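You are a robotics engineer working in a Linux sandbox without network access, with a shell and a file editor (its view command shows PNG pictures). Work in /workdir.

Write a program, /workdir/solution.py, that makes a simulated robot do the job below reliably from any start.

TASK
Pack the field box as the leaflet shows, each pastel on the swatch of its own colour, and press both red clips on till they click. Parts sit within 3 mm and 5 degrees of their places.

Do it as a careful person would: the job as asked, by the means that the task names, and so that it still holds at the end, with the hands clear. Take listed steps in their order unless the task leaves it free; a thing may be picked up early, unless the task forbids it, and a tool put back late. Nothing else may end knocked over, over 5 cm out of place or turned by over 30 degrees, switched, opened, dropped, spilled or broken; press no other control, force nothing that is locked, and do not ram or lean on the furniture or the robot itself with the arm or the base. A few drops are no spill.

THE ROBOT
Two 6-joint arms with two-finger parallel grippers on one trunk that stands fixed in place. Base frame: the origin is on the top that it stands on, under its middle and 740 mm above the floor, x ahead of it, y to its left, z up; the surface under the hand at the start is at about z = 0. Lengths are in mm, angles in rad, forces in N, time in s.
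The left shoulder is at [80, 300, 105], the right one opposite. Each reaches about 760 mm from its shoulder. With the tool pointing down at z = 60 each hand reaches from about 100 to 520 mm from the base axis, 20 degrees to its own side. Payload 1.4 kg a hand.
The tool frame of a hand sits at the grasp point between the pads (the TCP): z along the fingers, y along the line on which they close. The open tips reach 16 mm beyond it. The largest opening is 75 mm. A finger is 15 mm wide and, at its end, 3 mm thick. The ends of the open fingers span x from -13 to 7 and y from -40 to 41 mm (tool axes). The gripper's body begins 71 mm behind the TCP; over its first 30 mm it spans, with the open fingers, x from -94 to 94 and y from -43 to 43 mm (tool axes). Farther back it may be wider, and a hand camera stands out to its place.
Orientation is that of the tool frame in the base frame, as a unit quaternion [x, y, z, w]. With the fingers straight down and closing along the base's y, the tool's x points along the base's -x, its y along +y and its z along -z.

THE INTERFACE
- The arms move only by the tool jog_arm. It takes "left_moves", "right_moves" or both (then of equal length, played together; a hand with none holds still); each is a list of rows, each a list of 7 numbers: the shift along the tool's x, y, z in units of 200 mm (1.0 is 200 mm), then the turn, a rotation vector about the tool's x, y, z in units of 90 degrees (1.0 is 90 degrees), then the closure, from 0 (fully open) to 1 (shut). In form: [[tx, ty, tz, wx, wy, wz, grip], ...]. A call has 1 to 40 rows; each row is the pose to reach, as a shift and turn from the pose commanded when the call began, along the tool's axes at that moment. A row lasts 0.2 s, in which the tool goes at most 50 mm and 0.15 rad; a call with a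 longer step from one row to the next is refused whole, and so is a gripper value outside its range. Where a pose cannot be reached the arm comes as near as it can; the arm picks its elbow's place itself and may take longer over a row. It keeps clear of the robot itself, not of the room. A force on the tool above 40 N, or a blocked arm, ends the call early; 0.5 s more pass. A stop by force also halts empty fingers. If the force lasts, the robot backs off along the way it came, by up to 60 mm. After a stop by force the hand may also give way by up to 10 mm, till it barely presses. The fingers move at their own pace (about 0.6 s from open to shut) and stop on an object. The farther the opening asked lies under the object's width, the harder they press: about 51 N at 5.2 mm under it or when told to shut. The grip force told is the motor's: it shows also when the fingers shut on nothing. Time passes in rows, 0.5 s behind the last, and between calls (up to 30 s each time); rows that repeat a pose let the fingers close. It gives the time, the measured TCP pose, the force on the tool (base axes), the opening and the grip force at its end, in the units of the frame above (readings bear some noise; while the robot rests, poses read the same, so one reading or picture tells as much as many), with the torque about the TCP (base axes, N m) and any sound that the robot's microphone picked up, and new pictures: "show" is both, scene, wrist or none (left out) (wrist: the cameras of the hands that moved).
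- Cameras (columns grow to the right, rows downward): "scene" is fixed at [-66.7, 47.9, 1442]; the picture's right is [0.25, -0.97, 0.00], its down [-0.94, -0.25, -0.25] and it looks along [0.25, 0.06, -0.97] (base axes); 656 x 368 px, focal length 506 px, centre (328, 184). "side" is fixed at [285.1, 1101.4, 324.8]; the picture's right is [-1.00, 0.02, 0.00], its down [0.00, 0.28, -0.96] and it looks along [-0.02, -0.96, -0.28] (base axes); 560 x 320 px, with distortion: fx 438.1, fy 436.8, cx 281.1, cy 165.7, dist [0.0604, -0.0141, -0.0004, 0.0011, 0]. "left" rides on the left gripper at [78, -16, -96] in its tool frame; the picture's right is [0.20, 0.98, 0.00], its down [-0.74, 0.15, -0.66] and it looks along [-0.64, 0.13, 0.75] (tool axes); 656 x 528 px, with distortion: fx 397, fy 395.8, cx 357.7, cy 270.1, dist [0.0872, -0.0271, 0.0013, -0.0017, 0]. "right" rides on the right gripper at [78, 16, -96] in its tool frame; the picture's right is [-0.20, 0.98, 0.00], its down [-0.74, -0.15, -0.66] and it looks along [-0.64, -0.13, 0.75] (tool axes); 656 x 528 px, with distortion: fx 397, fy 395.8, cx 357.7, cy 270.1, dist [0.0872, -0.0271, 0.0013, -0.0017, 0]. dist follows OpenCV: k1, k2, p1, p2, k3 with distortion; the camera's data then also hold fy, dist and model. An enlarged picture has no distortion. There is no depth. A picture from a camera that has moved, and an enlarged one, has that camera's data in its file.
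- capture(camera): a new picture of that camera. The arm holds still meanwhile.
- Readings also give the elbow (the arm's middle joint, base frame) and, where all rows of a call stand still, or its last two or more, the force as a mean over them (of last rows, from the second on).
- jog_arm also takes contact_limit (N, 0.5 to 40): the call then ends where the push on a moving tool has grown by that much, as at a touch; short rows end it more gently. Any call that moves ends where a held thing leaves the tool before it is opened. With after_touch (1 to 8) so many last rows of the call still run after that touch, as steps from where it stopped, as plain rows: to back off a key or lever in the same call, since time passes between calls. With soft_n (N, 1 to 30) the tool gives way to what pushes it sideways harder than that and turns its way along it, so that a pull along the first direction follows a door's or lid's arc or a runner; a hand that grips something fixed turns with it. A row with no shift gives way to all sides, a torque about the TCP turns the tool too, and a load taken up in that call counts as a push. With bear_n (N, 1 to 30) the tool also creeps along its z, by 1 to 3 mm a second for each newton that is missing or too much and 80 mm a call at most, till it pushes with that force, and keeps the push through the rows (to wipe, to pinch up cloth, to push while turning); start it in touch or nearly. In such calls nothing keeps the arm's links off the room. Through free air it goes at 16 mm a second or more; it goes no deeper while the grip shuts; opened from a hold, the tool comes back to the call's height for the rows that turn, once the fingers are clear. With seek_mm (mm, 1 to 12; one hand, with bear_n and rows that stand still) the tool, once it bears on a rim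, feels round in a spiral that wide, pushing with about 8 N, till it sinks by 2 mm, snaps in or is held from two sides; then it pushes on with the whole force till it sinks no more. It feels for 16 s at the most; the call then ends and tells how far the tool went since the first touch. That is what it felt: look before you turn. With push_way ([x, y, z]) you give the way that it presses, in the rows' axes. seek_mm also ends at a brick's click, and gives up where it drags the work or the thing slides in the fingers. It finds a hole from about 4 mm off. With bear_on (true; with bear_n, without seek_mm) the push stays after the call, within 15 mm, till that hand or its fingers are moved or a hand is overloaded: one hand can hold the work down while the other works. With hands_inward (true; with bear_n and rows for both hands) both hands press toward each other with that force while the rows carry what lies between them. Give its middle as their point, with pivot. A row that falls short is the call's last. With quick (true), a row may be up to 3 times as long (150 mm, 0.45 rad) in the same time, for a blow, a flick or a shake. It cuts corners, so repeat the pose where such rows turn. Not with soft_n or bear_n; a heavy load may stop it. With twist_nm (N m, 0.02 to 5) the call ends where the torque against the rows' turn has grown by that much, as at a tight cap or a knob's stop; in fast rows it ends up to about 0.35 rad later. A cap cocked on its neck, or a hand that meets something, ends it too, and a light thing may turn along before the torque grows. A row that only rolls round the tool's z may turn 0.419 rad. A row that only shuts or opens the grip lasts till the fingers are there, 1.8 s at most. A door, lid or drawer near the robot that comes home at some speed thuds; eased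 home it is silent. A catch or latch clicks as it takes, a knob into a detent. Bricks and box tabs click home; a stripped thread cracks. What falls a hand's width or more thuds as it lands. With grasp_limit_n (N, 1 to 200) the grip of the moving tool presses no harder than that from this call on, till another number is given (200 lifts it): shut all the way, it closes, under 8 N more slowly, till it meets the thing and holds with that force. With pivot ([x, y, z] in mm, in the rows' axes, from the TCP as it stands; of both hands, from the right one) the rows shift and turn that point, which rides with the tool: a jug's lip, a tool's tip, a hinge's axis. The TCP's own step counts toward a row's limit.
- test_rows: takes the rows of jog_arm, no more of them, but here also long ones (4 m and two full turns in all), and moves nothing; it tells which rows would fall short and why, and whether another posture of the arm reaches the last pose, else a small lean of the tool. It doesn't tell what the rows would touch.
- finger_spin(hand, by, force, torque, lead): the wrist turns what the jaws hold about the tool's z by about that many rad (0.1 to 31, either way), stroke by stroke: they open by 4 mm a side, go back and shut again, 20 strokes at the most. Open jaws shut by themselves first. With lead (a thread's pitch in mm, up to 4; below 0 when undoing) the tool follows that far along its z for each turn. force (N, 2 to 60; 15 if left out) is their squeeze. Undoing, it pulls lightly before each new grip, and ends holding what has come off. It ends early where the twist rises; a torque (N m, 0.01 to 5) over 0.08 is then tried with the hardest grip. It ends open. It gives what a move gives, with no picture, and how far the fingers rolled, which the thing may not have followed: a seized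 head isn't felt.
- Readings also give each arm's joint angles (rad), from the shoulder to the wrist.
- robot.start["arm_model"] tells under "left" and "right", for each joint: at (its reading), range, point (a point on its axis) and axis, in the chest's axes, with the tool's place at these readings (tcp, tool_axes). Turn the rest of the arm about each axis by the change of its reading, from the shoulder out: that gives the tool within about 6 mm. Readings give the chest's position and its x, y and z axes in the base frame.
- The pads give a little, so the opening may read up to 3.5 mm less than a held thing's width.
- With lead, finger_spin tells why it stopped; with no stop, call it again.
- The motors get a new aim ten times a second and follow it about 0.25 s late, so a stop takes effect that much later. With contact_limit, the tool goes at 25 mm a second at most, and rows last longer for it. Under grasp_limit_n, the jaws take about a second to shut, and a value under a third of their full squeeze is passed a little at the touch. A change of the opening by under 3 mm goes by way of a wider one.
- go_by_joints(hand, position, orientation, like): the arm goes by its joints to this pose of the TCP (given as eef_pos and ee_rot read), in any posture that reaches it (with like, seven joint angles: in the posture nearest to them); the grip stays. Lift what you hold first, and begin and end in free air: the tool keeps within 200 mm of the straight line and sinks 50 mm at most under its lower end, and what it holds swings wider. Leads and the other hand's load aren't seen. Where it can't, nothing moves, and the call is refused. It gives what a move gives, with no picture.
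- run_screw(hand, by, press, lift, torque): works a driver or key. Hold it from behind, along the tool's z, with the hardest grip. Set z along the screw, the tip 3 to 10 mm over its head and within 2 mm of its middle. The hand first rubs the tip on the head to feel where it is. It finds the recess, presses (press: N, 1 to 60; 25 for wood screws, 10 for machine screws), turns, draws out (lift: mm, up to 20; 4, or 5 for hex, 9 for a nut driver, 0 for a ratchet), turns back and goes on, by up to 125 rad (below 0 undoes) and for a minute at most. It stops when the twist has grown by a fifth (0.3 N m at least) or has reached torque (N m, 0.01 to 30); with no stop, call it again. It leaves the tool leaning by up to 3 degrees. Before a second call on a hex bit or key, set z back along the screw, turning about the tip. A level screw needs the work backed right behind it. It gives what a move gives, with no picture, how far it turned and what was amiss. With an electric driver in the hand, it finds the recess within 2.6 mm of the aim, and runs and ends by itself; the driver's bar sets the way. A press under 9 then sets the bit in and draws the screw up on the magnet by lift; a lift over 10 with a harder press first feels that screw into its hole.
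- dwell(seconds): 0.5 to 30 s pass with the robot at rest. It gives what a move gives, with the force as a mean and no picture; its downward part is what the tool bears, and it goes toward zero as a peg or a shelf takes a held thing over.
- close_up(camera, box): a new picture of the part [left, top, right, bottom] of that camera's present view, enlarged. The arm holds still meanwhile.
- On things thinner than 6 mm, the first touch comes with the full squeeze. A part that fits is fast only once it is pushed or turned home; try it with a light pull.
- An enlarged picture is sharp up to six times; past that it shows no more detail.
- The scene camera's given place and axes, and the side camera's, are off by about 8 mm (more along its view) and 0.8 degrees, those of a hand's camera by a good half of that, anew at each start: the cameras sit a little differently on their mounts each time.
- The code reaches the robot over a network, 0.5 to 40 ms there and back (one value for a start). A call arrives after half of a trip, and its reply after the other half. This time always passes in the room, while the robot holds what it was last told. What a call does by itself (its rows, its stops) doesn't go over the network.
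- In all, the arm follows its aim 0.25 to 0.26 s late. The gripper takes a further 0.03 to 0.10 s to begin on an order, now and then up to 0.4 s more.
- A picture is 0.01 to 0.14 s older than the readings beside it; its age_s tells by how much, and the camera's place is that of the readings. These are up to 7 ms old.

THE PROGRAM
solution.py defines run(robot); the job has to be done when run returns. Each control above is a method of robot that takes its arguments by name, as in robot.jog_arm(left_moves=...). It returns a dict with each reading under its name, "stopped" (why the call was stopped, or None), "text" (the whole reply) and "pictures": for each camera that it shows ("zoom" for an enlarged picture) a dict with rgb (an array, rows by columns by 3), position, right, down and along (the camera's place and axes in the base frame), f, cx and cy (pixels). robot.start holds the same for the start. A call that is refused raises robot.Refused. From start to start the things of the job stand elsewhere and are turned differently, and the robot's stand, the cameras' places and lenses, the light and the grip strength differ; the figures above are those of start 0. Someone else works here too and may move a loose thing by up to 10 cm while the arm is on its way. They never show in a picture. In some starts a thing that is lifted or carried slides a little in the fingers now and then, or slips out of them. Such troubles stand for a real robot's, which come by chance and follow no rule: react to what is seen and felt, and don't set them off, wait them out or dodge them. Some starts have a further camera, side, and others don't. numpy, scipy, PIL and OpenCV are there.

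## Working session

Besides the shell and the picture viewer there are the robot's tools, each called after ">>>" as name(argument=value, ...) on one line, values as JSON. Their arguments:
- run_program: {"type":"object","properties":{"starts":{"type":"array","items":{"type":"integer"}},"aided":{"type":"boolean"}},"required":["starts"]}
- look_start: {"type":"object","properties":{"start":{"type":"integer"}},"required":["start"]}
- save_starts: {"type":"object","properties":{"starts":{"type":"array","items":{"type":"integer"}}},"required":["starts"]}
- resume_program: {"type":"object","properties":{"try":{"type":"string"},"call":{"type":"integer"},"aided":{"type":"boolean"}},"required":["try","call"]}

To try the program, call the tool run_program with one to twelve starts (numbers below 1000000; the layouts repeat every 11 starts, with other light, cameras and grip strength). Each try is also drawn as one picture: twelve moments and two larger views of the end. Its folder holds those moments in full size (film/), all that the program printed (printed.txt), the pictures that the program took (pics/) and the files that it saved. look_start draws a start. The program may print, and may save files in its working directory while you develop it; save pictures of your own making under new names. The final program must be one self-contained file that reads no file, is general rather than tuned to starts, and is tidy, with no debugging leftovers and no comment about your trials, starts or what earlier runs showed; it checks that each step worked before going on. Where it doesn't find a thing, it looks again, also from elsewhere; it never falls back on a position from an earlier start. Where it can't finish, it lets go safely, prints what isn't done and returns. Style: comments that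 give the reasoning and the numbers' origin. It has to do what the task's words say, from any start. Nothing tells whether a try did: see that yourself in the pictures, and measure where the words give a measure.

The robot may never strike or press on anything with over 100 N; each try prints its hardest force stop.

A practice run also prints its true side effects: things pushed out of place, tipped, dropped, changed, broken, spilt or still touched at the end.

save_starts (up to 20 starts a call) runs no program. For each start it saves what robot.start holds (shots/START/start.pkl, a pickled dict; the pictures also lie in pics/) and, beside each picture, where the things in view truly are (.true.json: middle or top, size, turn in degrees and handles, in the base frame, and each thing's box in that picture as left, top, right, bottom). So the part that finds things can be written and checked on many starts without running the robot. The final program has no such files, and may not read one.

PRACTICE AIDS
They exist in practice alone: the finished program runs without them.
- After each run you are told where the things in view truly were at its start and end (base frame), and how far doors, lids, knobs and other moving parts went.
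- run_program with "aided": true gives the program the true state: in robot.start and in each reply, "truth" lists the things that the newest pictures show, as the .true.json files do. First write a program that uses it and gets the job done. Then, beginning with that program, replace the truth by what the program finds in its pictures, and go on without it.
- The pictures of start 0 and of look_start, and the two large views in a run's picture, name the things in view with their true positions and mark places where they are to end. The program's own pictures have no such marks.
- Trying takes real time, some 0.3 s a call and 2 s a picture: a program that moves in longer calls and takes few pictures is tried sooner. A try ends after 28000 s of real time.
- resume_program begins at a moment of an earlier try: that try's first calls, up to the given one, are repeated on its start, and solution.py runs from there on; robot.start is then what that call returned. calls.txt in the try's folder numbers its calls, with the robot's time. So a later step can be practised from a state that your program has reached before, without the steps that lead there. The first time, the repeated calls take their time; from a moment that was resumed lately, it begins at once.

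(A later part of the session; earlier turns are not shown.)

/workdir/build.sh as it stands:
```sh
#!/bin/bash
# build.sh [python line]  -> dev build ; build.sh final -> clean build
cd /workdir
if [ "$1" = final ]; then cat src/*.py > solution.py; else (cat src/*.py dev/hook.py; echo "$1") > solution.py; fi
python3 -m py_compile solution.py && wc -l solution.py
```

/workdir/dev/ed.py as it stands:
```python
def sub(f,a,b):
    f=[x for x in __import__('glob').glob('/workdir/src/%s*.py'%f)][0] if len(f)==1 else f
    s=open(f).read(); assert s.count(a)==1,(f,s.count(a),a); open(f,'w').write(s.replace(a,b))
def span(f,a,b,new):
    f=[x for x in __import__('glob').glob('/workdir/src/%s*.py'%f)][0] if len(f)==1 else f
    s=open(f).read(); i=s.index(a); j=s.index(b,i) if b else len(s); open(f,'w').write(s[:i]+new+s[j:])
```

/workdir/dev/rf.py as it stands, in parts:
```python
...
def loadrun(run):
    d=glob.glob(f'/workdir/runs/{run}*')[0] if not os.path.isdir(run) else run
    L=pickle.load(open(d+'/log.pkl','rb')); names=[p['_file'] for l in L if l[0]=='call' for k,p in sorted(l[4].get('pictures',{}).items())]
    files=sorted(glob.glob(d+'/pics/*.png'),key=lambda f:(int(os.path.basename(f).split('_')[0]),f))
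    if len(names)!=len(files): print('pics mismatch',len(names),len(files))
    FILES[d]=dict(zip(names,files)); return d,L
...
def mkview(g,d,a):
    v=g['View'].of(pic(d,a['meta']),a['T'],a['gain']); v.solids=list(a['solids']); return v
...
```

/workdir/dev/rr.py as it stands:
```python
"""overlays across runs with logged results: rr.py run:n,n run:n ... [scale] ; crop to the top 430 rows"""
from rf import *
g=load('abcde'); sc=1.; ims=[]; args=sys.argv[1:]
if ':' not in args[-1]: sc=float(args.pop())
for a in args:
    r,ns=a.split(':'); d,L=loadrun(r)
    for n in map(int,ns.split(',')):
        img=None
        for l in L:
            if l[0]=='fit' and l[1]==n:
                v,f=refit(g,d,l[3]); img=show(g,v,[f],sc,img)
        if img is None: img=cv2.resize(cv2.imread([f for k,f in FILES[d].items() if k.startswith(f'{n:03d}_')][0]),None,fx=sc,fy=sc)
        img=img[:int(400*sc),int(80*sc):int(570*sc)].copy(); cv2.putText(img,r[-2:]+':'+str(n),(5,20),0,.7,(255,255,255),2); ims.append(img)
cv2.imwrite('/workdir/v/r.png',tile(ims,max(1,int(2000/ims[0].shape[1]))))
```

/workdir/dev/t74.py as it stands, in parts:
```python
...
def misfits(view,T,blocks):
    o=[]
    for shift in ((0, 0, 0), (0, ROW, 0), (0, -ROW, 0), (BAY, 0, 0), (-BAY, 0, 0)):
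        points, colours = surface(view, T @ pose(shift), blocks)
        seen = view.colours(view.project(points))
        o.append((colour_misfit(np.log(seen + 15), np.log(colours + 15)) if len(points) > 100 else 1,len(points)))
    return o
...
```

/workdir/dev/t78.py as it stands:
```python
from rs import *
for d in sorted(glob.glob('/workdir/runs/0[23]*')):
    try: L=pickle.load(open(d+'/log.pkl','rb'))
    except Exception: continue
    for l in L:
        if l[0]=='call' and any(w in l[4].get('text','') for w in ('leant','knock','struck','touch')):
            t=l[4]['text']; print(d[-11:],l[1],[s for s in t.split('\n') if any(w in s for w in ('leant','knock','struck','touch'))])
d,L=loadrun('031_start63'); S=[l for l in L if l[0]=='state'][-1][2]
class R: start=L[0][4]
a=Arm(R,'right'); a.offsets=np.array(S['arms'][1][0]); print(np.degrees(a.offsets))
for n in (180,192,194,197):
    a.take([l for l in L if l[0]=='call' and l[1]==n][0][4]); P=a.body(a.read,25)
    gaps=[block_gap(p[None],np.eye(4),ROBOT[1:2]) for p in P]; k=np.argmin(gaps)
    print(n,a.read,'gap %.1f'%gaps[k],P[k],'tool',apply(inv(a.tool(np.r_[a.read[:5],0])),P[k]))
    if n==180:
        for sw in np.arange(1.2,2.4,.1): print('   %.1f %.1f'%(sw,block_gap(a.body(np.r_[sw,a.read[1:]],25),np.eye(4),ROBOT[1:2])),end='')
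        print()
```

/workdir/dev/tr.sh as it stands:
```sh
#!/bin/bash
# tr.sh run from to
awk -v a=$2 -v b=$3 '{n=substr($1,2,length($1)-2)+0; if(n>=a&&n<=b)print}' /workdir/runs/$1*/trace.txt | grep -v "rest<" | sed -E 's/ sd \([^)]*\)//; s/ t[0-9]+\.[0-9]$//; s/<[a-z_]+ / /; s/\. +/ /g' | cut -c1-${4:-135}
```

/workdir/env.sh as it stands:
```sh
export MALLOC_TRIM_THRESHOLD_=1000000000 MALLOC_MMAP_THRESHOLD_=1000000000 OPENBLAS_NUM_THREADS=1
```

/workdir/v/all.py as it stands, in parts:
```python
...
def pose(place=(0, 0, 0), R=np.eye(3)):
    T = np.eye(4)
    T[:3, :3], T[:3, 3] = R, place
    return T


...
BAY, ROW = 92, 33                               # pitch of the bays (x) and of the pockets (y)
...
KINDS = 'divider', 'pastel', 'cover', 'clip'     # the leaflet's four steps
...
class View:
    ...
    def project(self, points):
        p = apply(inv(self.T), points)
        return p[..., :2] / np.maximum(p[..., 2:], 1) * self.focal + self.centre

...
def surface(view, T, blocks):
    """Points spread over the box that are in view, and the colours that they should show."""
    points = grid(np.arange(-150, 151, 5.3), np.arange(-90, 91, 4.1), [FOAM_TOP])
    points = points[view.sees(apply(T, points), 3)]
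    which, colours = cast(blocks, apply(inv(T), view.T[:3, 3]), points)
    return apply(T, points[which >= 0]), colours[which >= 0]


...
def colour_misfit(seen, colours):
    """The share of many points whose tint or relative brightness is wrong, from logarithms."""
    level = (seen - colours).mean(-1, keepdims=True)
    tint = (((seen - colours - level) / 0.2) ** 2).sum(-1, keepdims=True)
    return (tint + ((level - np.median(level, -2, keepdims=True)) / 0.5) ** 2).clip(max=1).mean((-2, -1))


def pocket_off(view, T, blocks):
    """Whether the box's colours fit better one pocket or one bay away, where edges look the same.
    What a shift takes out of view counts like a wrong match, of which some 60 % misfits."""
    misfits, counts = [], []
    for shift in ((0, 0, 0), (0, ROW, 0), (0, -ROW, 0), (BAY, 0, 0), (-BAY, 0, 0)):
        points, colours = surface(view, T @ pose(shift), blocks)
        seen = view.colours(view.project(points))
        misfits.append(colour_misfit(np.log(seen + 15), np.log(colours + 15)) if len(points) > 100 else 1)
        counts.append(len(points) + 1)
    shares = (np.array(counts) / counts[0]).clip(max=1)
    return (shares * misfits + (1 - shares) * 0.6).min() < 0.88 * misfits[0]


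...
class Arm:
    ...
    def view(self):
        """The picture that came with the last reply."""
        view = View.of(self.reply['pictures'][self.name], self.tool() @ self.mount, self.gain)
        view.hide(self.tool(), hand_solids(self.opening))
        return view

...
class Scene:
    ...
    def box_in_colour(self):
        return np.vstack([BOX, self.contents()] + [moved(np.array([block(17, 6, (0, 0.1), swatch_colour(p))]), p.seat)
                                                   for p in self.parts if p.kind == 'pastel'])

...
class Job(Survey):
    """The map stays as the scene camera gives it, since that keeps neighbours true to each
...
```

```bash
cd /workdir/dev; . ../env.sh; ./tr.sh 032_start61 305 338 170 | cut -c1-170; python3 rr.py 032_start61:315,325,334 2>&1 | tail -8
```

```text
[305] survey box [308.1 205.7   8.6] -88.6 missing []
[305] PACK cover 1
[306] CHOOSE cover 1 left at [361 458 7.] side 90 pitch 0 cost 0.0 open 58 room 49.4
[308] l approach n31 at [361 458 86.] err (0.9 -0.4 0.1 | -0.1 0.1 0.1) F [ 1 -0 0.] w58.4 t886
[308]   fit sight sup 0.99 n233 d (0.2 -0.3 2.1 | 0.0 1.5 -0.3)
[309] l close_in n10 at [359 458 60.] err (-0.9 0.4 0.1 | 0.0 -0.0 -0.0) F [-0 0 -1.] w58.4 t889
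[309]   fit sight sup 0.84 n247 d (-1.0 -1.3 -0.5 | -0.1 0.0 0.1)
[310] l close_in n12 at [359 459 39.] err (0.7 0.4 1.0 | -0.0 -0.0 -0.0) F [0 0 0.] w58.4 t892
[312] l grip 30 at [358 459 38.] w43.0 f32
[314] l insert n28 at [304 297 99.] err (-1.5 -0.1 -1.8 | 0.0 0.3 -0.4) F [ 1 -0 -0.] w43.0 t901
[314]   fit fit_within sup 0.72 n238 d (-0.0 0.6 0.5 | 0.5 0.5 0.1)
[314]   fit fit_within sup 0.73 n238 d (-0.0 0.6 0.5 | 0.5 0.5 0.1)
[314]   fit see_box sup 0.96 n113 d (0.4 -2.3 -0.9 | 0.0 0.1 -0.5)
[315] l lower n10 at [304 296 81.] err (0.4 -0.2 0.1 | 0.1 -0.1 0.2) F [-1 -0 -1.] w43.0 t904
[315]   fit fit_within sup 0.79 n232 d (-0.1 -0.2 0.9 | 0.8 0.2 -0.0)
[315]   fit fit_within sup 0.78 n230 d (0.6 -1.6 2.6 | 0.3 -0.6 -0.3)
[315]   fit see_box sup 1.00 n75 d (-0.5 0.7 -1.4 | 0.0 0.1 0.1)
[315] SETBACK the box is not where it was
[317] l grip None at [304 296 81.] w43.0 f32
[323] PACK cover 1
[324] l insert n22 at [304 297 100.] err (-1.1 -0.1 -0.7 | -0.0 0.1 -0.0) F [-1 1 -0.] w43.0 t917
[324]   fit fit_within sup 0.72 n238 d (-0.0 0.6 0.5 | 0.5 0.5 0.1)
[324]   fit fit_within sup 0.74 n238 d (-0.0 0.6 0.5 | 0.5 0.5 0.1)
[324]   fit see_box sup 0.97 n120 d (0.5 -2.5 -0.9 | 0.0 0.1 -0.5)
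[325] l lower n10 at [304 297 81.] err (0.9 1.0 0.1 | 0.1 -0.2 -0.1) F [ 0 0 -1.] w43.0 t920
[325]   fit fit_within sup 0.79 n232 d (-0.1 -0.1 0.9 | 0.8 0.2 0.0)
[325]   fit fit_within sup 0.79 n232 d (-0.1 -0.1 0.9 | 0.8 0.2 0.0)
[325]   fit see_box sup 1.00 n74 d (-0.8 0.7 -1.3 | 0.0 0.1 0.1)
[325] SETBACK the box is not where it was
[327] l grip None at [304 297 81.] w43.0 f32
[336] l set_down n32 at [145 71 99.] err (-0.7 1.0 -1.4 | 0.1 0.1 0.1) F [1 1 0.] w43.0 t943
[336]   fit fit_within sup 0.86 n239 d (-0.1 0.6 0.7 | 0.3 0.3 0.1)
[336]   fit fit_within sup 0.86 n239 d (-0.1 0.6 0.7 | 0.3 0.3 0.1)
[337] l set_down n9 at [148 67 32.] err (1.1 -2.6 6.3 | -0.3 -0.0 0.2) F [-1 0 3.] w43.2 t945
Traceback (most recent call last):
  File "/workdir/dev/rr.py", line 12, in <module>
    if img is None: img=cv2.resize(cv2.imread([f for k,f in FILES[d].items() if k.startswith(f'{n:03d}_')][0]),None,fx=sc,fy=sc)
                                              ~~~~~~~~~~~~~~~~~~~~~~~~~~~~~~~~~~~~~~~~~~~~~~~~~~~~~~~~~~~~^^^
IndexError: list index out of range
```

```bash
cd /workdir/dev; . ../env.sh; cat > t89.py <<'E'
from rs import *
from multiprocessing import Pool
def nums(view,T,blocks):
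    m,c=[],[]
    for shift in ((0, 0, 0), (0, ROW, 0), (0, -ROW, 0), (BAY, 0, 0), (-BAY, 0, 0)):
        points, colours = surface(view, T @ pose(shift), blocks)
        seen = view.colours(view.project(points))
        m.append(colour_misfit(np.log(seen + 15), np.log(colours + 15)) if len(points) > 100 else 1); c.append(len(points)+1)
    m=np.array(m);c=np.array(c); s=(c/c[0]).clip(max=1)
    return m,c,(s*m+(1-s)*.6)[1:].min()/m[0]
def one(d):
    d,L=loadrun(d); out=[]
    class R: start=L[0][4]
    j=Job(R)
    for l in L:
        if l[0]=='state':
            by={p.name:p for p in j.parts}; j.parts=[by[x[0]] for x in l[2]['parts']]
            for p,(nm,seat,packed) in zip(j.parts,l[2]['parts']): p.packed=packed; p.seat=np.array(seat)
        if l[0]=='fit' and l[2].startswith('see_box') and not any(p.packed for p in j.parts if p.kind=='cover') and abs(l[3]['doubt'][2]-2)<1e-6 and not l[3]['o']:
            a=l[3]; v=mkview(g,d,a); m,c,r=nums(v,a['out'],j.box_in_colour()); nxt=[p for p in j.parts if not p.packed][0].kind
            out.append((r,d[-11:],l[1],nxt,round(a['support'],2),m,c))
    return out
with Pool(2) as P: R=sum(P.map(one,sorted(glob.glob('/workdir/runs/03[12]*')),1),[])
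print(len(R))
for r in sorted(R,key=lambda r:r[0])[:22]: print('%.2f'%r[0],*r[1:])
for k in KINDS[:3]:
    x=[r for r in R if r[3]==k]; print(k,len(x),'ratio',np.percentile([r[0] for r in x],[0,1,10,50]),'count',np.percentile([r[6][0] for r in x],[0,10,50]),'m0',np.percentile([r[5][0] for r in x],[50,90,100]))
E
time python3 t89.py; python3 rr.py 032_start61:315,314 2>&1 | tail -3
```

```text
1033
0.43 032_start61 359 cover 1.0 [1.   0.85 0.43 1.   0.92] [ 91 172 141  78 293]
0.43 032_start61 360 cover 0.99 [1.   0.88 0.43 1.   0.92] [ 95 178 147  81 292]
0.43 032_start61 325 cover 1.0 [1.   0.87 0.43 1.   0.92] [ 88 166 138  77 285]
0.44 032_start61 315 cover 1.0 [1.   0.86 0.44 1.   0.93] [ 97 181 149  83 296]
0.51 032_start61 361 cover 0.88 [1.   0.73 0.51 1.   0.91] [ 85 192 156  78 330]
0.73 032_start61 365 cover 0.9 [1.   0.79 0.73 1.   0.94] [ 87 191 167  73 638]
1.02 031_start52 52 divider 0.85 [0.5  0.72 0.63 0.46 0.64] [1516 1466 1339  954 1617]
1.02 031_start63 257 pastel 0.7 [0.45 0.66 0.79 0.71 0.44] [ 929  793 1074  811  818]
1.03 032_start85 230 pastel 0.7 [0.43 0.65 0.76 0.65 0.42] [ 897  805 1020  808  804]
1.03 031_start63 253 pastel 0.67 [0.45 0.66 0.77 0.67 0.44] [ 965  822 1098  874  835]
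1.03 031_start58 228 pastel 0.78 [0.49 0.47 0.67 0.76 0.48] [608 486 734 727 155]
1.03 031_start63 254 pastel 0.72 [0.46 0.67 0.78 0.69 0.45] [ 917  774 1065  806  812]
1.03 031_start63 255 pastel 0.69 [0.44 0.66 0.77 0.69 0.44] [ 953  810 1093  856  826]
1.04 031_start58 169 pastel 0.69 [0.47 0.65 0.76 0.71 0.47] [ 872  747 1006  821  759]
1.04 031_start58 233 pastel 0.79 [0.49 0.49 0.68 0.78 0.47] [627 508 743 746 163]
1.04 032_start61 243 pastel 0.77 [0.47 0.46 0.64 0.79 0.65] [500 398 625 574 107]
1.04 031_start56 227 pastel 0.77 [0.5  0.71 0.63 0.69 0.48] [883 932 735 898 585]
1.04 031_start46 249 pastel 0.73 [0.42 0.53 0.66 0.63 0.39] [891 728 891 820 701]
1.05 032_start74 220 pastel 0.69 [0.45 0.66 0.76 0.69 0.46] [ 945  882 1049  865  834]
1.05 031_start63 256 pastel 0.71 [0.45 0.66 0.78 0.7  0.45] [ 910  775 1057  803  800]
1.05 031_start59 173 pastel 0.71 [0.42 0.61 0.76 0.67 0.41] [857 760 968 828 727]
1.05 031_start58 229 pastel 0.8 [0.47 0.47 0.66 0.75 0.48] [630 508 747 763 157]
divider 136 ratio [1.02 1.13 1.24 1.48] count [ 814.   921.  1524.5] m0 [0.31 0.38 0.5 ]
pastel 819 ratio [1.02 1.04 1.12 1.33] count [465.  647.8 865. ] m0 [0.39 0.46 0.57]
cover 78 ratio [0.43 0.43 1.17 2.19] count [ 85.  114.4 178. ] m0 [0.24 0.43 1.  ]
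real	0m53.988s
user	1m37.249s
sys	0m1.351s
```

View /workdir/v/r.png

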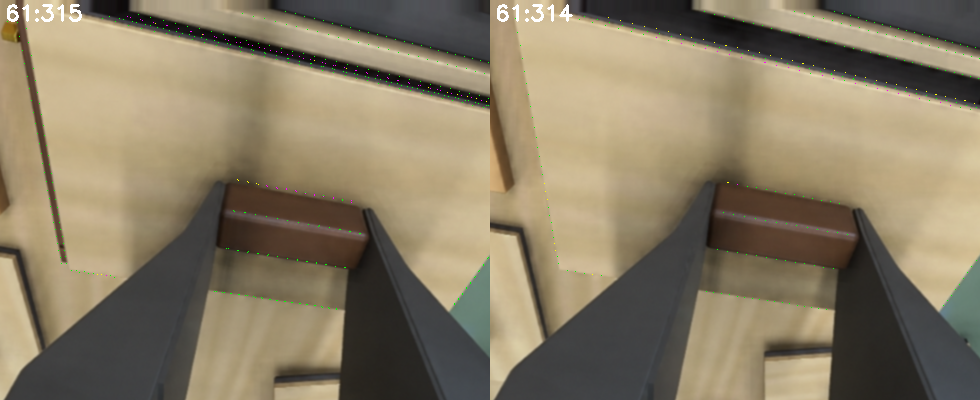

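```bash
cd /workdir/dev; . ../env.sh; cat > e90.py <<'E'
from ed import *
sub('d','''    What a shift takes out of view counts like a wrong match, of which some 60 % misfits."""''','''    What a shift takes out of view counts like a wrong match, of which some 60 % misfits. With
    little of the box in view, as past a held cover, there is no telling."""''')
sub('d','''    return (shares * misfits + (1 - shares) * 0.6).min() < 0.88 * misfits[0]
''','''    return counts[0] > 150 and (shares * misfits + (1 - shares) * 0.6).min() < 0.88 * misfits[0]
''')
E
PYTHONPATH=. python3 e90.py; cd ..; ./build.sh ""; cd dev; python3 t78.py 2>&1 | grep "start" | grep -v "^0[23][0-9]_start63 \[" | cut -c1-150 | tail -8; grep -n "LOWER\|MISSED" ../runs/03[12]*/trace.txt | awk '{print $2,$3}' | sort | uniq -c | sort -k3 | grep MISSED
```

```text
2055 solution.py
031_start52 216 ['the right forearm leant on something, up to 7 N']
031_start63 180 ['the right forearm leant on something, up to 10 N']
031_start63 192 ['the right forearm leant on something, up to 8 N']
031_start63 204 ['the right forearm leant on something, up to 23 N']
031_start74 206 ['the right forearm leant on something, up to 13 N']
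031_start74 207 ['the right forearm leant on something, up to 8 N']
031_start74 222 ['the right forearm leant on something, up to 10 N']
031_start74 223 ['the right forearm leant on something, up to 5 N']
      7 MISSED black
      5 MISSED blue
      1 MISSED brown
      3 MISSED cover
      2 MISSED divider
      4 MISSED green
      1 MISSED orange
      1 MISSED white
      1 MISSED yellow
```

>>> run_program(starts=[85,62,64,65,66,67,68,69,70,71,72,73])

```text
start 85: the program ran to its end; ended at 1242 s after 453 calls; force stops 0; side effects: none; picture: runs/033_start85/film.png
truly, at the start (base frame, mm): field box middle [297.0, 200.0, 28.0], turned -90.0 degrees; chunky pastel middle [413.0, -194.0, 17.0], turned 87.0 degrees; chunky pastel middle [595.0, -106.0, 9.0], turned -109.0 degrees; chunky pastel middle [219.0, -25.0, 17.0], turned -166.0 degrees; chunky pastel middle [471.0, -92.0, 17.0], turned 148.0 degrees; chunky pastel middle [166.0, -121.0, 9.0], turned 15.0 degrees; chunky pastel middle [366.0, -3.0, 17.0], turned -58.0 degrees; chunky pastel middle [459.0, -6.0, 17.0], turned -7.0 degrees; chunky pastel middle [35.0, -149.0, 9.0], turned 170.0 degrees; chunky pastel middle [464.0, -148.0, 17.0], turned -22.0 degrees; chunky pastel middle [302.0, -93.0, 17.0], turned -5.0 degrees; chunky pastel middle [140.0, 216.0, 9.0], turned -38.0 degrees; chunky pastel middle [74.0, 75.0, 9.0], turned 168.0 degrees; foam-lined cover middle [228.0, 585.0, 22.0], turned 159.0 degrees; foam-lined cover middle [355.0, 450.0, 22.0], turned 0.0 degrees; foam-lined cover middle [463.0, 450.0, 22.0], turned 0.0 degrees
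truly, at the end (base frame, mm): field box middle [297.0, 200.0, 28.0], turned -90.0 degrees; chunky pastel middle [347.0, 292.0, 29.0], turned 89.0 degrees; chunky pastel middle [314.0, 292.0, 29.0], turned -91.0 degrees; chunky pastel middle [280.0, 291.0, 29.0], turned -89.0 degrees; chunky pastel middle [248.0, 291.0, 29.0], turned 90.0 degrees; chunky pastel middle [347.0, 200.0, 29.0], turned -90.0 degrees; chunky pastel middle [314.0, 199.0, 29.0], turned -91.0 degrees; chunky pastel middle [280.0, 199.0, 29.0], turned -89.0 degrees; chunky pastel middle [247.0, 199.0, 29.0], turned 90.0 degrees; chunky pastel middle [346.0, 108.0, 29.0], turned 90.0 degrees; chunky pastel middle [314.0, 107.0, 29.0], turned -91.0 degrees; chunky pastel middle [281.0, 109.0, 29.0], turned -90.0 degrees; chunky pastel middle [248.0, 109.0, 29.0], turned 90.0 degrees; foam-lined cover middle [297.0, 108.0, 51.0], turned 89.0 degrees; foam-lined cover middle [298.0, 292.0, 51.0], turned 90.0 degrees; foam-lined cover middle [297.0, 201.0, 51.0], turned 91.0 degrees
All is packed, and both clips have clicked.
calls 453 real 1153 cpu 129

start 62: the program ran to its end; ended at 1044 s after 377 calls; force stops 0; side effects: none; picture: runs/033_start62/film.png
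truly, at the start (base frame, mm): field box middle [297.0, 200.0, 28.0], turned -90.0 degrees; chunky pastel middle [291.0, -2.0, 17.0], turned -23.0 degrees; chunky pastel middle [477.0, 9.0, 17.0], turned -90.0 degrees; chunky pastel middle [495.0, 98.0, 17.0], turned 145.0 degrees; chunky pastel middle [110.0, 73.0, 9.0], turned -106.0 degrees; chunky pastel middle [572.0, -89.0, 9.0], turned 114.0 degrees; chunky pastel middle [401.0, -53.0, 17.0], turned 67.0 degrees; chunky pastel middle [318.0, -74.0, 17.0], turned -35.0 degrees; chunky pastel middle [484.0, 159.0, 17.0], turned -156.0 degrees; chunky pastel middle [244.0, -135.0, 17.0], turned -46.0 degrees; chunky pastel middle [95.0, -6.0, 9.0], turned -22.0 degrees; chunky pastel middle [488.0, -161.0, 17.0], turned -92.0 degrees; chunky pastel middle [118.0, 168.0, 9.0], turned -63.0 degrees; foam-lined cover middle [168.0, 454.0, 19.0], turned 14.0 degrees; foam-lined cover middle [355.0, 450.0, 22.0], turned 0.0 degrees; foam-lined cover middle [463.0, 450.0, 22.0], turned 0.0 degrees
truly, at the end (base frame, mm): field box middle [297.0, 200.0, 28.0], turned -90.0 degrees; chunky pastel middle [314.0, 291.0, 29.0], turned -90.0 degrees; chunky pastel middle [280.0, 291.0, 29.0], turned -91.0 degrees; chunky pastel middle [247.0, 292.0, 29.0], turned 91.0 degrees; chunky pastel middle [346.0, 199.0, 29.0], turned 90.0 degrees; chunky pastel middle [281.0, 199.0, 29.0], turned -91.0 degrees; chunky pastel middle [248.0, 201.0, 29.0], turned 90.0 degrees; chunky pastel middle [346.0, 107.0, 29.0], turned -90.0 degrees; chunky pastel middle [314.0, 107.0, 29.0], turned 90.0 degrees; foam-lined cover middle [297.0, 108.0, 51.0], turned -90.0 degrees; foam-lined cover middle [297.0, 293.0, 51.0], turned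 90.0 degrees; foam-lined cover middle [297.0, 200.0, 51.0], turned 90.0 degrees; divider middle [297.0, 246.0, 32.0], turned 90.0 degrees; divider middle [296.0, 154.0, 32.0], turned 90.0 degrees; spring clip middle [297.0, 246.0, 49.0], turned -90.0 degrees; spring clip middle [297.0, 154.0, 49.0], turned 90.0 degrees
All is packed, and both clips have clicked.
calls 377 real 1028 cpu 114

start 64: the program ran to its end; ended at 1072 s after 415 calls; force stops 0; side effects: none; picture: runs/033_start64/film.png
truly, at the start (base frame, mm): field box middle [297.0, 200.0, 28.0], turned -90.0 degrees; chunky pastel middle [393.0, -10.0, 17.0], turned 156.0 degrees; chunky pastel middle [485.0, 157.0, 17.0], turned -164.0 degrees; chunky pastel middle [145.0, 190.0, 9.0], turned -58.0 degrees; chunky pastel middle [126.0, -85.0, 9.0], turned 172.0 degrees; chunky pastel middle [521.0, -156.0, 14.0], turned 166.0 degrees; chunky pastel middle [450.0, -38.0, 17.0], turned 92.0 degrees; chunky pastel middle [307.0, -35.0, 17.0], turned 9.0 degrees; chunky pastel middle [563.0, -89.0, 9.0], turned -37.0 degrees; chunky pastel middle [105.0, 73.0, 9.0], turned 75.0 degrees; chunky pastel middle [450.0, -198.0, 17.0], turned -113.0 degrees; chunky pastel middle [479.0, 59.0, 17.0], turned -58.0 degrees; chunky pastel middle [166.0, -28.0, 9.0], turned 144.0 degrees; foam-lined cover middle [189.0, 494.0, 21.0], turned -56.0 degrees; foam-lined cover middle [355.0, 450.0, 22.0], turned 0.0 degrees; foam-lined cover middle [463.0, 450.0, 22.0], turned 0.0 degrees
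truly, at the end (base frame, mm): field box middle [297.0, 200.0, 28.0], turned -90.0 degrees; chunky pastel middle [347.0, 292.0, 29.0], turned -90.0 degrees; chunky pastel middle [314.0, 292.0, 29.0], turned -90.0 degrees; chunky pastel middle [280.0, 291.0, 29.0], turned -90.0 degrees; chunky pastel middle [247.0, 291.0, 29.0], turned 90.0 degrees; chunky pastel middle [347.0, 200.0, 29.0], turned 89.0 degrees; chunky pastel middle [314.0, 199.0, 29.0], turned 90.0 degrees; chunky pastel middle [281.0, 200.0, 29.0], turned -90.0 degrees; chunky pastel middle [247.0, 200.0, 29.0], turned 90.0 degrees; chunky pastel middle [346.0, 107.0, 29.0], turned 89.0 degrees; chunky pastel middle [314.0, 107.0, 29.0], turned -90.0 degrees; chunky pastel middle [280.0, 107.0, 29.0], turned -90.0 degrees; chunky pastel middle [247.0, 107.0, 29.0], turned 89.0 degrees; foam-lined cover middle [296.0, 292.0, 51.0], turned 90.0 degrees; foam-lined cover middle [297.0, 107.0, 51.0], turned -90.0 degrees; foam-lined cover middle [297.0, 199.0, 51.0], turned 90.0 degrees
Setback: the white pastel is not where it was
All is packed, and both clips have clicked.
calls 415 real 1045 cpu 125

start 65: the program ran to its end; ended at 1150 s after 419 calls; force stops 0; side effects: none; picture: runs/033_start65/film.png
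truly, at the start (base frame, mm): field box middle [297.0, 200.0, 28.0], turned -90.0 degrees; chunky pastel middle [494.0, 220.0, 17.0], turned -172.0 degrees; chunky pastel middle [454.0, -55.0, 17.0], turned -43.0 degrees; chunky pastel middle [485.0, 151.0, 17.0], turned -133.0 degrees; chunky pastel middle [477.0, 57.0, 17.0], turned -131.0 degrees; chunky pastel middle [227.0, -7.0, 17.0], turned 85.0 degrees; chunky pastel middle [381.0, -88.0, 17.0], turned 41.0 degrees; chunky pastel middle [467.0, -168.0, 17.0], turned -170.0 degrees; chunky pastel middle [108.0, 2.0, 9.0], turned 85.0 degrees; chunky pastel middle [136.0, 102.0, 9.0], turned 64.0 degrees; chunky pastel middle [346.0, -29.0, 17.0], turned 13.0 degrees; chunky pastel middle [138.0, -64.0, 9.0], turned 23.0 degrees; chunky pastel middle [177.0, -126.0, 13.0], turned -139.0 degrees; foam-lined cover middle [172.0, 488.0, 20.0], turned 90.0 degrees; foam-lined cover middle [355.0, 450.0, 22.0], turned 0.0 degrees; foam-lined cover middle [463.0, 450.0, 22.0], turned 0.0 degrees
truly, at the end (base frame, mm): field box middle [297.0, 200.0, 28.0], turned -90.0 degrees; chunky pastel middle [347.0, 291.0, 29.0], turned 90.0 degrees; chunky pastel middle [314.0, 292.0, 29.0], turned 90.0 degrees; chunky pastel middle [281.0, 291.0, 29.0], turned -90.0 degrees; chunky pastel middle [347.0, 200.0, 29.0], turned -91.0 degrees; chunky pastel middle [247.0, 199.0, 29.0], turned 89.0 degrees; chunky pastel middle [346.0, 107.0, 29.0], turned 90.0 degrees; chunky pastel middle [280.0, 107.0, 29.0], turned 90.0 degrees; chunky pastel middle [247.0, 107.0, 29.0], turned -91.0 degrees; foam-lined cover middle [297.0, 199.0, 51.0], turned 90.0 degrees; foam-lined cover middle [296.0, 291.0, 51.0], turned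 90.0 degrees; foam-lined cover middle [297.0, 107.0, 51.0], turned -90.0 degrees; divider middle [298.0, 246.0, 32.0], turned -90.0 degrees; divider middle [297.0, 153.0, 32.0], turned 90.0 degrees; spring clip middle [297.0, 246.0, 49.0], turned 90.0 degrees; spring clip middle [297.0, 154.0, 49.0], turned 90.0 degrees
All is packed, and both clips have clicked.
calls 419 real 1121 cpu 126

start 66: the program ran to its end; ended at 1139 s after 423 calls; force stops 0; side effects: none; picture: runs/033_start66/film.png
truly, at the start (base frame, mm): field box middle [297.0, 200.0, 28.0], turned -90.0 degrees; chunky pastel middle [101.0, 142.0, 9.0], turned -115.0 degrees; chunky pastel middle [529.0, -118.0, 13.0], turned -141.0 degrees; chunky pastel middle [68.0, -122.0, 9.0], turned -10.0 degrees; chunky pastel middle [438.0, -190.0, 17.0], turned 169.0 degrees; chunky pastel middle [343.0, 14.0, 17.0], turned 66.0 degrees; chunky pastel middle [348.0, -70.0, 17.0], turned 179.0 degrees; chunky pastel middle [462.0, -120.0, 17.0], turned -45.0 degrees; chunky pastel middle [260.0, -95.0, 17.0], turned 122.0 degrees; chunky pastel middle [454.0, -13.0, 17.0], turned -41.0 degrees; chunky pastel middle [133.0, 61.0, 9.0], turned 129.0 degrees; chunky pastel middle [491.0, 101.0, 17.0], turned -64.0 degrees; chunky pastel middle [153.0, -61.0, 9.0], turned -86.0 degrees; foam-lined cover middle [183.0, 495.0, 21.0], turned -44.0 degrees; foam-lined cover middle [355.0, 450.0, 22.0], turned 0.0 degrees; foam-lined cover middle [463.0, 450.0, 22.0], turned 0.0 degrees
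truly, at the end (base frame, mm): field box middle [297.0, 200.0, 28.0], turned -90.0 degrees; chunky pastel middle [347.0, 291.0, 29.0], turned -91.0 degrees; chunky pastel middle [314.0, 291.0, 29.0], turned -90.0 degrees; chunky pastel middle [247.0, 292.0, 29.0], turned -91.0 degrees; chunky pastel middle [248.0, 199.0, 29.0], turned 89.0 degrees; chunky pastel middle [346.0, 107.0, 29.0], turned -90.0 degrees; chunky pastel middle [313.0, 107.0, 29.0], turned 89.0 degrees; chunky pastel middle [280.0, 107.0, 29.0], turned -91.0 degrees; chunky pastel middle [247.0, 107.0, 29.0], turned -90.0 degrees; foam-lined cover middle [298.0, 292.0, 51.0], turned 90.0 degrees; foam-lined cover middle [298.0, 199.0, 51.0], turned 90.0 degrees; foam-lined cover middle [296.0, 107.0, 51.0], turned -90.0 degrees; divider middle [296.0, 154.0, 32.0], turned -90.0 degrees; divider middle [297.0, 246.0, 32.0], turned 90.0 degrees; spring clip middle [297.0, 246.0, 49.0], turned 90.0 degrees; spring clip middle [297.0, 154.0, 49.0], turned -90.0 degrees
All is packed, and both clips have clicked.
calls 423 real 1074 cpu 121

start 67: the program ran to its end; ended at 1130 s after 422 calls; force stops 0; side effects: none; picture: runs/033_start67/film.png
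truly, at the start (base frame, mm): field box middle [297.0, 200.0, 28.0], turned -90.0 degrees; chunky pastel middle [116.0, 53.0, 9.0], turned 161.0 degrees; chunky pastel middle [655.0, -69.0, 9.0], turned -120.0 degrees; chunky pastel middle [313.0, -8.0, 17.0], turned -93.0 degrees; chunky pastel middle [494.0, 24.0, 17.0], turned 133.0 degrees; chunky pastel middle [475.0, 120.0, 17.0], turned 69.0 degrees; chunky pastel middle [369.0, 22.0, 17.0], turned -6.0 degrees; chunky pastel middle [168.0, -40.0, 9.0], turned -97.0 degrees; chunky pastel middle [177.0, 167.0, 9.0], turned 105.0 degrees; chunky pastel middle [266.0, -1.0, 17.0], turned 64.0 degrees; chunky pastel middle [239.0, -77.0, 17.0], turned -81.0 degrees; chunky pastel middle [576.0, -61.0, 9.0], turned -17.0 degrees; chunky pastel middle [194.0, -145.0, 16.0], turned -146.0 degrees; foam-lined cover middle [177.0, 455.0, 20.0], turned -131.0 degrees; foam-lined cover middle [355.0, 450.0, 22.0], turned 0.0 degrees; foam-lined cover middle [463.0, 450.0, 22.0], turned 0.0 degrees
truly, at the end (base frame, mm): field box middle [297.0, 200.0, 28.0], turned -90.0 degrees; chunky pastel middle [347.0, 292.0, 29.0], turned -90.0 degrees; chunky pastel middle [314.0, 291.0, 29.0], turned -91.0 degrees; chunky pastel middle [280.0, 291.0, 29.0], turned -90.0 degrees; chunky pastel middle [247.0, 293.0, 29.0], turned -91.0 degrees; chunky pastel middle [347.0, 199.0, 29.0], turned -90.0 degrees; chunky pastel middle [314.0, 199.0, 29.0], turned -91.0 degrees; chunky pastel middle [280.0, 199.0, 29.0], turned -91.0 degrees; chunky pastel middle [248.0, 199.0, 29.0], turned 89.0 degrees; chunky pastel middle [347.0, 107.0, 29.0], turned 90.0 degrees; chunky pastel middle [312.0, 107.0, 29.0], turned -90.0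 degrees; chunky pastel middle [281.0, 107.0, 29.0], turned 90.0 degrees; chunky pastel middle [248.0, 109.0, 29.0], turned 90.0 degrees; foam-lined cover middle [297.0, 293.0, 51.0], turned -90.0 degrees; foam-lined cover middle [298.0, 201.0, 51.0], turned 90.0 degrees; foam-lined cover middle [297.0, 107.0, 51.0], turned -90.0 degrees
Setback: the red pastel is not where it was
Setback: the left arm was stopped: out of reach
All is packed, and both clips have clicked.
calls 422 real 1090 cpu 143

start 68: the program ran to its end; ended at 1188 s after 419 calls; force stops 0; side effects: none; picture: runs/033_start68/film.png
truly, at the start (base frame, mm): field box middle [239.0, 104.0, 33.0], turned 176.0 degrees; chunky pastel middle [400.0, 111.0, 17.0], turned -94.0 degrees; chunky pastel middle [457.0, -8.0, 17.0], turned -90.0 degrees; chunky pastel middle [553.0, -50.0, 9.0], turned -180.0 degrees; chunky pastel middle [179.0, -132.0, 9.0], turned 79.0 degrees; chunky pastel middle [491.0, 199.0, 17.0], turned -57.0 degrees; chunky pastel middle [330.0, -9.0, 17.0], turned 80.0 degrees; chunky pastel middle [500.0, 36.0, 17.0], turned 105.0 degrees; chunky pastel middle [488.0, -176.0, 17.0], turned 143.0 degrees; chunky pastel middle [256.0, -13.0, 17.0], turned 48.0 degrees; chunky pastel middle [377.0, -72.0, 17.0], turned -169.0 degrees; chunky pastel middle [288.0, -95.0, 17.0], turned -67.0 degrees; chunky pastel middle [473.0, -102.0, 17.0], turned -150.0 degrees; foam-lined cover middle [332.0, 281.0, 22.0], turned 90.0 degrees; foam-lined cover middle [355.0, 450.0, 22.0], turned 0.0 degrees; foam-lined cover middle [463.0, 450.0, 22.0], turned 0.0 degrees
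truly, at the end (base frame, mm): field box middle [235.0, 96.0, 27.0], turned 172.0 degrees; chunky pastel middle [323.0, 66.0, 28.0], turned 172.0 degrees; chunky pastel middle [228.0, 47.0, 27.0], turned -9.0 degrees; chunky pastel middle [237.0, 112.0, 27.0], turned -8.0 degrees; chunky pastel middle [243.0, 145.0, 27.0], turned -8.0 degrees; chunky pastel middle [151.0, 159.0, 26.0], turned 172.0 degrees; foam-lined cover middle [235.0, 97.0, 50.0], turned -8.0 degrees; foam-lined cover middle [326.0, 83.0, 51.0], turned -8.0 degrees; foam-lined cover middle [143.0, 110.0, 48.0], turned -8.0 degrees; divider middle [281.0, 89.0, 31.0], turned -8.0 degrees; divider middle [190.0, 102.0, 29.0], turned -8.0 degrees; spring clip middle [190.0, 103.0, 47.0], turned -8.0 degrees; spring clip middle [281.0, 90.0, 48.0], turned -8.0 degrees; purple duster middle [353.0, -568.0, 19.0]; red duster middle [119.0, -503.0, 14.0]; orange duster middle [299.0, -339.0, 16.0]
All is packed, and both clips have clicked.
calls 419 real 1120 cpu 134

start 69: the program ran to its end; ended at 1147 s after 421 calls; force stops 0; side effects: none; picture: runs/033_start69/film.png
truly, at the start (base frame, mm): field box middle [297.0, 200.0, 28.0], turned -90.0 degrees; chunky pastel middle [350.0, -90.0, 17.0], turned 35.0 degrees; chunky pastel middle [177.0, 10.0, 8.0], turned 88.0 degrees; chunky pastel middle [93.0, 147.0, 9.0], turned -78.0 degrees; chunky pastel middle [435.0, -156.0, 17.0], turned -3.0 degrees; chunky pastel middle [348.0, 19.0, 17.0], turned 150.0 degrees; chunky pastel middle [442.0, -100.0, 17.0], turned -100.0 degrees; chunky pastel middle [481.0, 84.0, 17.0], turned -148.0 degrees; chunky pastel middle [319.0, -142.0, 17.0], turned 1.0 degrees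; chunky pastel middle [510.0, -28.0, 17.0], turned -96.0 degrees; chunky pastel middle [148.0, 163.0, 9.0], turned 77.0 degrees; chunky pastel middle [451.0, -8.0, 17.0], turned 94.0 degrees; chunky pastel middle [183.0, -86.0, 14.0], turned -154.0 degrees; foam-lined cover middle [176.0, 476.0, 20.0], turned 13.0 degrees; foam-lined cover middle [355.0, 450.0, 22.0], turned 0.0 degrees; foam-lined cover middle [463.0, 450.0, 22.0], turned 0.0 degrees
truly, at the end (base frame, mm): field box middle [297.0, 200.0, 28.0], turned -90.0 degrees; chunky pastel middle [347.0, 291.0, 29.0], turned 90.0 degrees; chunky pastel middle [313.0, 291.0, 28.0], turned 90.0 degrees; chunky pastel middle [280.0, 293.0, 29.0], turned -90.0 degrees; chunky pastel middle [248.0, 291.0, 29.0], turned -90.0 degrees; chunky pastel middle [347.0, 200.0, 29.0], turned -90.0 degrees; chunky pastel middle [313.0, 200.0, 29.0], turned -90.0 degrees; chunky pastel middle [281.0, 199.0, 29.0], turned 90.0 degrees; chunky pastel middle [247.0, 199.0, 29.0], turned -90.0 degrees; chunky pastel middle [347.0, 107.0, 29.0], turned -91.0 degrees; chunky pastel middle [313.0, 107.0, 29.0], turned 90.0 degrees; chunky pastel middle [280.0, 107.0, 29.0], turned 90.0 degrees; chunky pastel middle [247.0, 107.0, 29.0], turned -89.0 degrees; foam-lined cover middle [297.0, 199.0, 51.0], turned 89.0 degrees; foam-lined cover middle [297.0, 291.0, 51.0], turned 90.0 degrees; foam-lined cover middle [297.0, 107.0, 51.0], turned -90.0 degrees
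All is packed, and both clips have clicked.
calls 421 real 1135 cpu 126

start 70: the program ran to its end; ended at 1191 s after 438 calls; force stops 0; side effects: none; picture: runs/033_start70/film.png
truly, at the start (base frame, mm): field box middle [297.0, 200.0, 28.0], turned -90.0 degrees; chunky pastel middle [240.0, -107.0, 17.0], turned -164.0 degrees; chunky pastel middle [409.0, 252.0, 17.0], turned -92.0 degrees; chunky pastel middle [114.0, 131.0, 9.0], turned -18.0 degrees; chunky pastel middle [150.0, -80.0, 9.0], turned -65.0 degrees; chunky pastel middle [332.0, -85.0, 17.0], turned -157.0 degrees; chunky pastel middle [603.0, -93.0, 9.0], turned 68.0 degrees; chunky pastel middle [457.0, -1.0, 17.0], turned -25.0 degrees; chunky pastel middle [69.0, -139.0, 9.0], turned -128.0 degrees; chunky pastel middle [248.0, 24.0, 17.0], turned -159.0 degrees; chunky pastel middle [87.0, 51.0, 9.0], turned 150.0 degrees; chunky pastel middle [491.0, 257.0, 17.0], turned 154.0 degrees; chunky pastel middle [450.0, -220.0, 13.0], turned -135.0 degrees; foam-lined cover middle [247.0, 450.0, 22.0], turned 0.0 degrees; foam-lined cover middle [355.0, 450.0, 22.0], turned 0.0 degrees; foam-lined cover middle [463.0, 450.0, 22.0], turned 0.0 degrees
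truly, at the end (base frame, mm): field box middle [297.0, 200.0, 28.0], turned -90.0 degrees; chunky pastel middle [347.0, 291.0, 29.0], turned -90.0 degrees; chunky pastel middle [248.0, 292.0, 29.0], turned 90.0 degrees; chunky pastel middle [347.0, 200.0, 29.0], turned -90.0 degrees; chunky pastel middle [313.0, 199.0, 29.0], turned 90.0 degrees; chunky pastel middle [280.0, 199.0, 29.0], turned -90.0 degrees; chunky pastel middle [247.0, 199.0, 29.0], turned 89.0 degrees; chunky pastel middle [347.0, 109.0, 29.0], turned -89.0 degrees; chunky pastel middle [314.0, 109.0, 29.0], turned 89.0 degrees; chunky pastel middle [280.0, 107.0, 29.0], turned 90.0 degrees; chunky pastel middle [248.0, 108.0, 29.0], turned -90.0 degrees; foam-lined cover middle [296.0, 199.0, 51.0], turned 90.0 degrees; foam-lined cover middle [297.0, 292.0, 51.0], turned 90.0 degrees; foam-lined cover middle [298.0, 107.0, 51.0], turned -90.0 degrees; divider middle [297.0, 246.0, 32.0], turned 90.0 degrees; divider middle [296.0, 154.0, 32.0], turned 90.0 degrees
Setback: the green pastel is not where it was
All is packed, and both clips have clicked.
calls 438 real 1115 cpu 132

start 71: the program ran to its end; ended at 1126 s after 422 calls; force stops 0; side effects: none; picture: runs/033_start71/film.png
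truly, at the start (base frame, mm): field box middle [297.0, 200.0, 28.0], turned -90.0 degrees; chunky pastel middle [43.0, 119.0, 9.0], turned 89.0 degrees; chunky pastel middle [457.0, -8.0, 17.0], turned -90.0 degrees; chunky pastel middle [342.0, -90.0, 17.0], turned -48.0 degrees; chunky pastel middle [90.0, -114.0, 9.0], turned 127.0 degrees; chunky pastel middle [605.0, -55.0, 9.0], turned 9.0 degrees; chunky pastel middle [280.0, -31.0, 17.0], turned -51.0 degrees; chunky pastel middle [201.0, -13.0, 17.0], turned -24.0 degrees; chunky pastel middle [445.0, -178.0, 17.0], turned 52.0 degrees; chunky pastel middle [529.0, -101.0, 13.0], turned 176.0 degrees; chunky pastel middle [488.0, 72.0, 17.0], turned 76.0 degrees; chunky pastel middle [468.0, 148.0, 17.0], turned 96.0 degrees; chunky pastel middle [110.0, 154.0, 9.0], turned 129.0 degrees; foam-lined cover middle [162.0, 469.0, 20.0], turned -61.0 degrees; foam-lined cover middle [355.0, 450.0, 22.0], turned 0.0 degrees; foam-lined cover middle [463.0, 450.0, 22.0], turned 0.0 degrees
truly, at the end (base frame, mm): field box middle [297.0, 200.0, 28.0], turned -90.0 degrees; chunky pastel middle [347.0, 292.0, 29.0], turned 91.0 degrees; chunky pastel middle [314.0, 291.0, 29.0], turned -91.0 degrees; chunky pastel middle [281.0, 199.0, 29.0], turned -90.0 degrees; chunky pastel middle [347.0, 108.0, 29.0], turned -90.0 degrees; chunky pastel middle [313.0, 107.0, 29.0], turned -91.0 degrees; chunky pastel middle [279.0, 107.0, 29.0], turned -90.0 degrees; chunky pastel middle [248.0, 109.0, 29.0], turned 90.0 degrees; foam-lined cover middle [297.0, 108.0, 51.0], turned -91.0 degrees; foam-lined cover middle [296.0, 200.0, 51.0], turned 89.0 degrees; foam-lined cover middle [297.0, 293.0, 51.0], turned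 90.0 degrees; divider middle [297.0, 246.0, 32.0], turned 90.0 degrees; divider middle [297.0, 154.0, 32.0], turned 90.0 degrees; spring clip middle [297.0, 154.0, 49.0], turned 90.0 degrees; spring clip middle [297.0, 246.0, 49.0], turned -90.0 degrees; purple duster middle [353.0, -568.0, 19.0]
Setback: the teal pastel is not where it was
All is packed, and both clips have clicked.
calls 422 real 1101 cpu 136

start 72: the program ran to its end; ended at 1089 s after 401 calls; force stops 0; side effects: none; picture: runs/033_start72/film.png
truly, at the start (base frame, mm): field box middle [297.0, 200.0, 28.0], turned -90.0 degrees; chunky pastel middle [383.0, 10.0, 17.0], turned -139.0 degrees; chunky pastel middle [494.0, -4.0, 17.0], turned -84.0 degrees; chunky pastel middle [620.0, -113.0, 9.0], turned -81.0 degrees; chunky pastel middle [452.0, -198.0, 17.0], turned -108.0 degrees; chunky pastel middle [281.0, -14.0, 17.0], turned -109.0 degrees; chunky pastel middle [375.0, -100.0, 17.0], turned 78.0 degrees; chunky pastel middle [281.0, -114.0, 17.0], turned 54.0 degrees; chunky pastel middle [157.0, 106.0, 9.0], turned -122.0 degrees; chunky pastel middle [478.0, 77.0, 17.0], turned -133.0 degrees; chunky pastel middle [126.0, 2.0, 9.0], turned 27.0 degrees; chunky pastel middle [110.0, -128.0, 9.0], turned -143.0 degrees; chunky pastel middle [221.0, -9.0, 17.0], turned 26.0 degrees; foam-lined cover middle [190.0, 473.0, 21.0], turned -78.0 degrees; foam-lined cover middle [355.0, 450.0, 22.0], turned 0.0 degrees; foam-lined cover middle [463.0, 450.0, 22.0], turned 0.0 degrees
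truly, at the end (base frame, mm): field box middle [296.0, 200.0, 28.0], turned -90.0 degrees; chunky pastel middle [314.0, 291.0, 29.0], turned -91.0 degrees; chunky pastel middle [281.0, 292.0, 29.0], turned -90.0 degrees; chunky pastel middle [248.0, 293.0, 29.0], turned 90.0 degrees; chunky pastel middle [347.0, 199.0, 29.0], turned -90.0 degrees; chunky pastel middle [314.0, 200.0, 29.0], turned 89.0 degrees; chunky pastel middle [281.0, 199.0, 29.0], turned 90.0 degrees; chunky pastel middle [247.0, 200.0, 29.0], turned -91.0 degrees; chunky pastel middle [347.0, 107.0, 29.0], turned -90.0 degrees; chunky pastel middle [313.0, 108.0, 29.0], turned -91.0 degrees; chunky pastel middle [280.0, 109.0, 29.0], turned -90.0 degrees; chunky pastel middle [247.0, 109.0, 29.0], turned 90.0 degrees; foam-lined cover middle [295.0, 107.0, 51.0], turned 90.0 degrees; foam-lined cover middle [296.0, 293.0, 51.0], turned 90.0 degrees; foam-lined cover middle [296.0, 201.0, 51.0], turned 90.0 degrees; divider middle [297.0, 246.0, 32.0], turned 90.0 degrees
All is packed, and both clips have clicked.
calls 401 real 1038 cpu 119

start 73: the program ran to its end; ended at 1072 s after 394 calls; force stops 0; side effects: none; picture: runs/033_start73/film.png
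truly, at the start (base frame, mm): field box middle [297.0, 200.0, 28.0], turned -90.0 degrees; chunky pastel middle [291.0, -2.0, 17.0], turned -23.0 degrees; chunky pastel middle [477.0, 9.0, 17.0], turned -90.0 degrees; chunky pastel middle [495.0, 98.0, 17.0], turned 145.0 degrees; chunky pastel middle [110.0, 73.0, 9.0], turned -106.0 degrees; chunky pastel middle [572.0, -89.0, 9.0], turned 114.0 degrees; chunky pastel middle [401.0, -53.0, 17.0], turned 67.0 degrees; chunky pastel middle [318.0, -74.0, 17.0], turned -35.0 degrees; chunky pastel middle [484.0, 159.0, 17.0], turned -156.0 degrees; chunky pastel middle [244.0, -135.0, 17.0], turned -46.0 degrees; chunky pastel middle [95.0, -6.0, 9.0], turned -22.0 degrees; chunky pastel middle [488.0, -161.0, 17.0], turned -92.0 degrees; chunky pastel middle [118.0, 168.0, 9.0], turned -63.0 degrees; foam-lined cover middle [168.0, 454.0, 19.0], turned 14.0 degrees; foam-lined cover middle [355.0, 450.0, 22.0], turned 0.0 degrees; foam-lined cover middle [463.0, 450.0, 22.0], turned 0.0 degrees
truly, at the end (base frame, mm): field box middle [297.0, 200.0, 28.0], turned -90.0 degrees; chunky pastel middle [347.0, 291.0, 29.0], turned -90.0 degrees; chunky pastel middle [313.0, 291.0, 29.0], turned -90.0 degrees; chunky pastel middle [280.0, 293.0, 29.0], turned -89.0 degrees; chunky pastel middle [347.0, 200.0, 29.0], turned -89.0 degrees; chunky pastel middle [312.0, 200.0, 29.0], turned 90.0 degrees; chunky pastel middle [281.0, 199.0, 29.0], turned -90.0 degrees; chunky pastel middle [248.0, 201.0, 29.0], turned 89.0 degrees; chunky pastel middle [347.0, 107.0, 29.0], turned -91.0 degrees; chunky pastel middle [313.0, 107.0, 29.0], turned -90.0 degrees; chunky pastel middle [281.0, 109.0, 29.0], turned 90.0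 degrees; chunky pastel middle [247.0, 108.0, 29.0], turned -90.0 degrees; foam-lined cover middle [296.0, 200.0, 51.0], turned 91.0 degrees; foam-lined cover middle [296.0, 291.0, 51.0], turned 90.0 degrees; foam-lined cover middle [298.0, 107.0, 51.0], turned -90.0 degrees; divider middle [297.0, 246.0, 32.0], turned 90.0 degrees
All is packed, and both clips have clicked.
calls 394 real 1039 cpu 118
```

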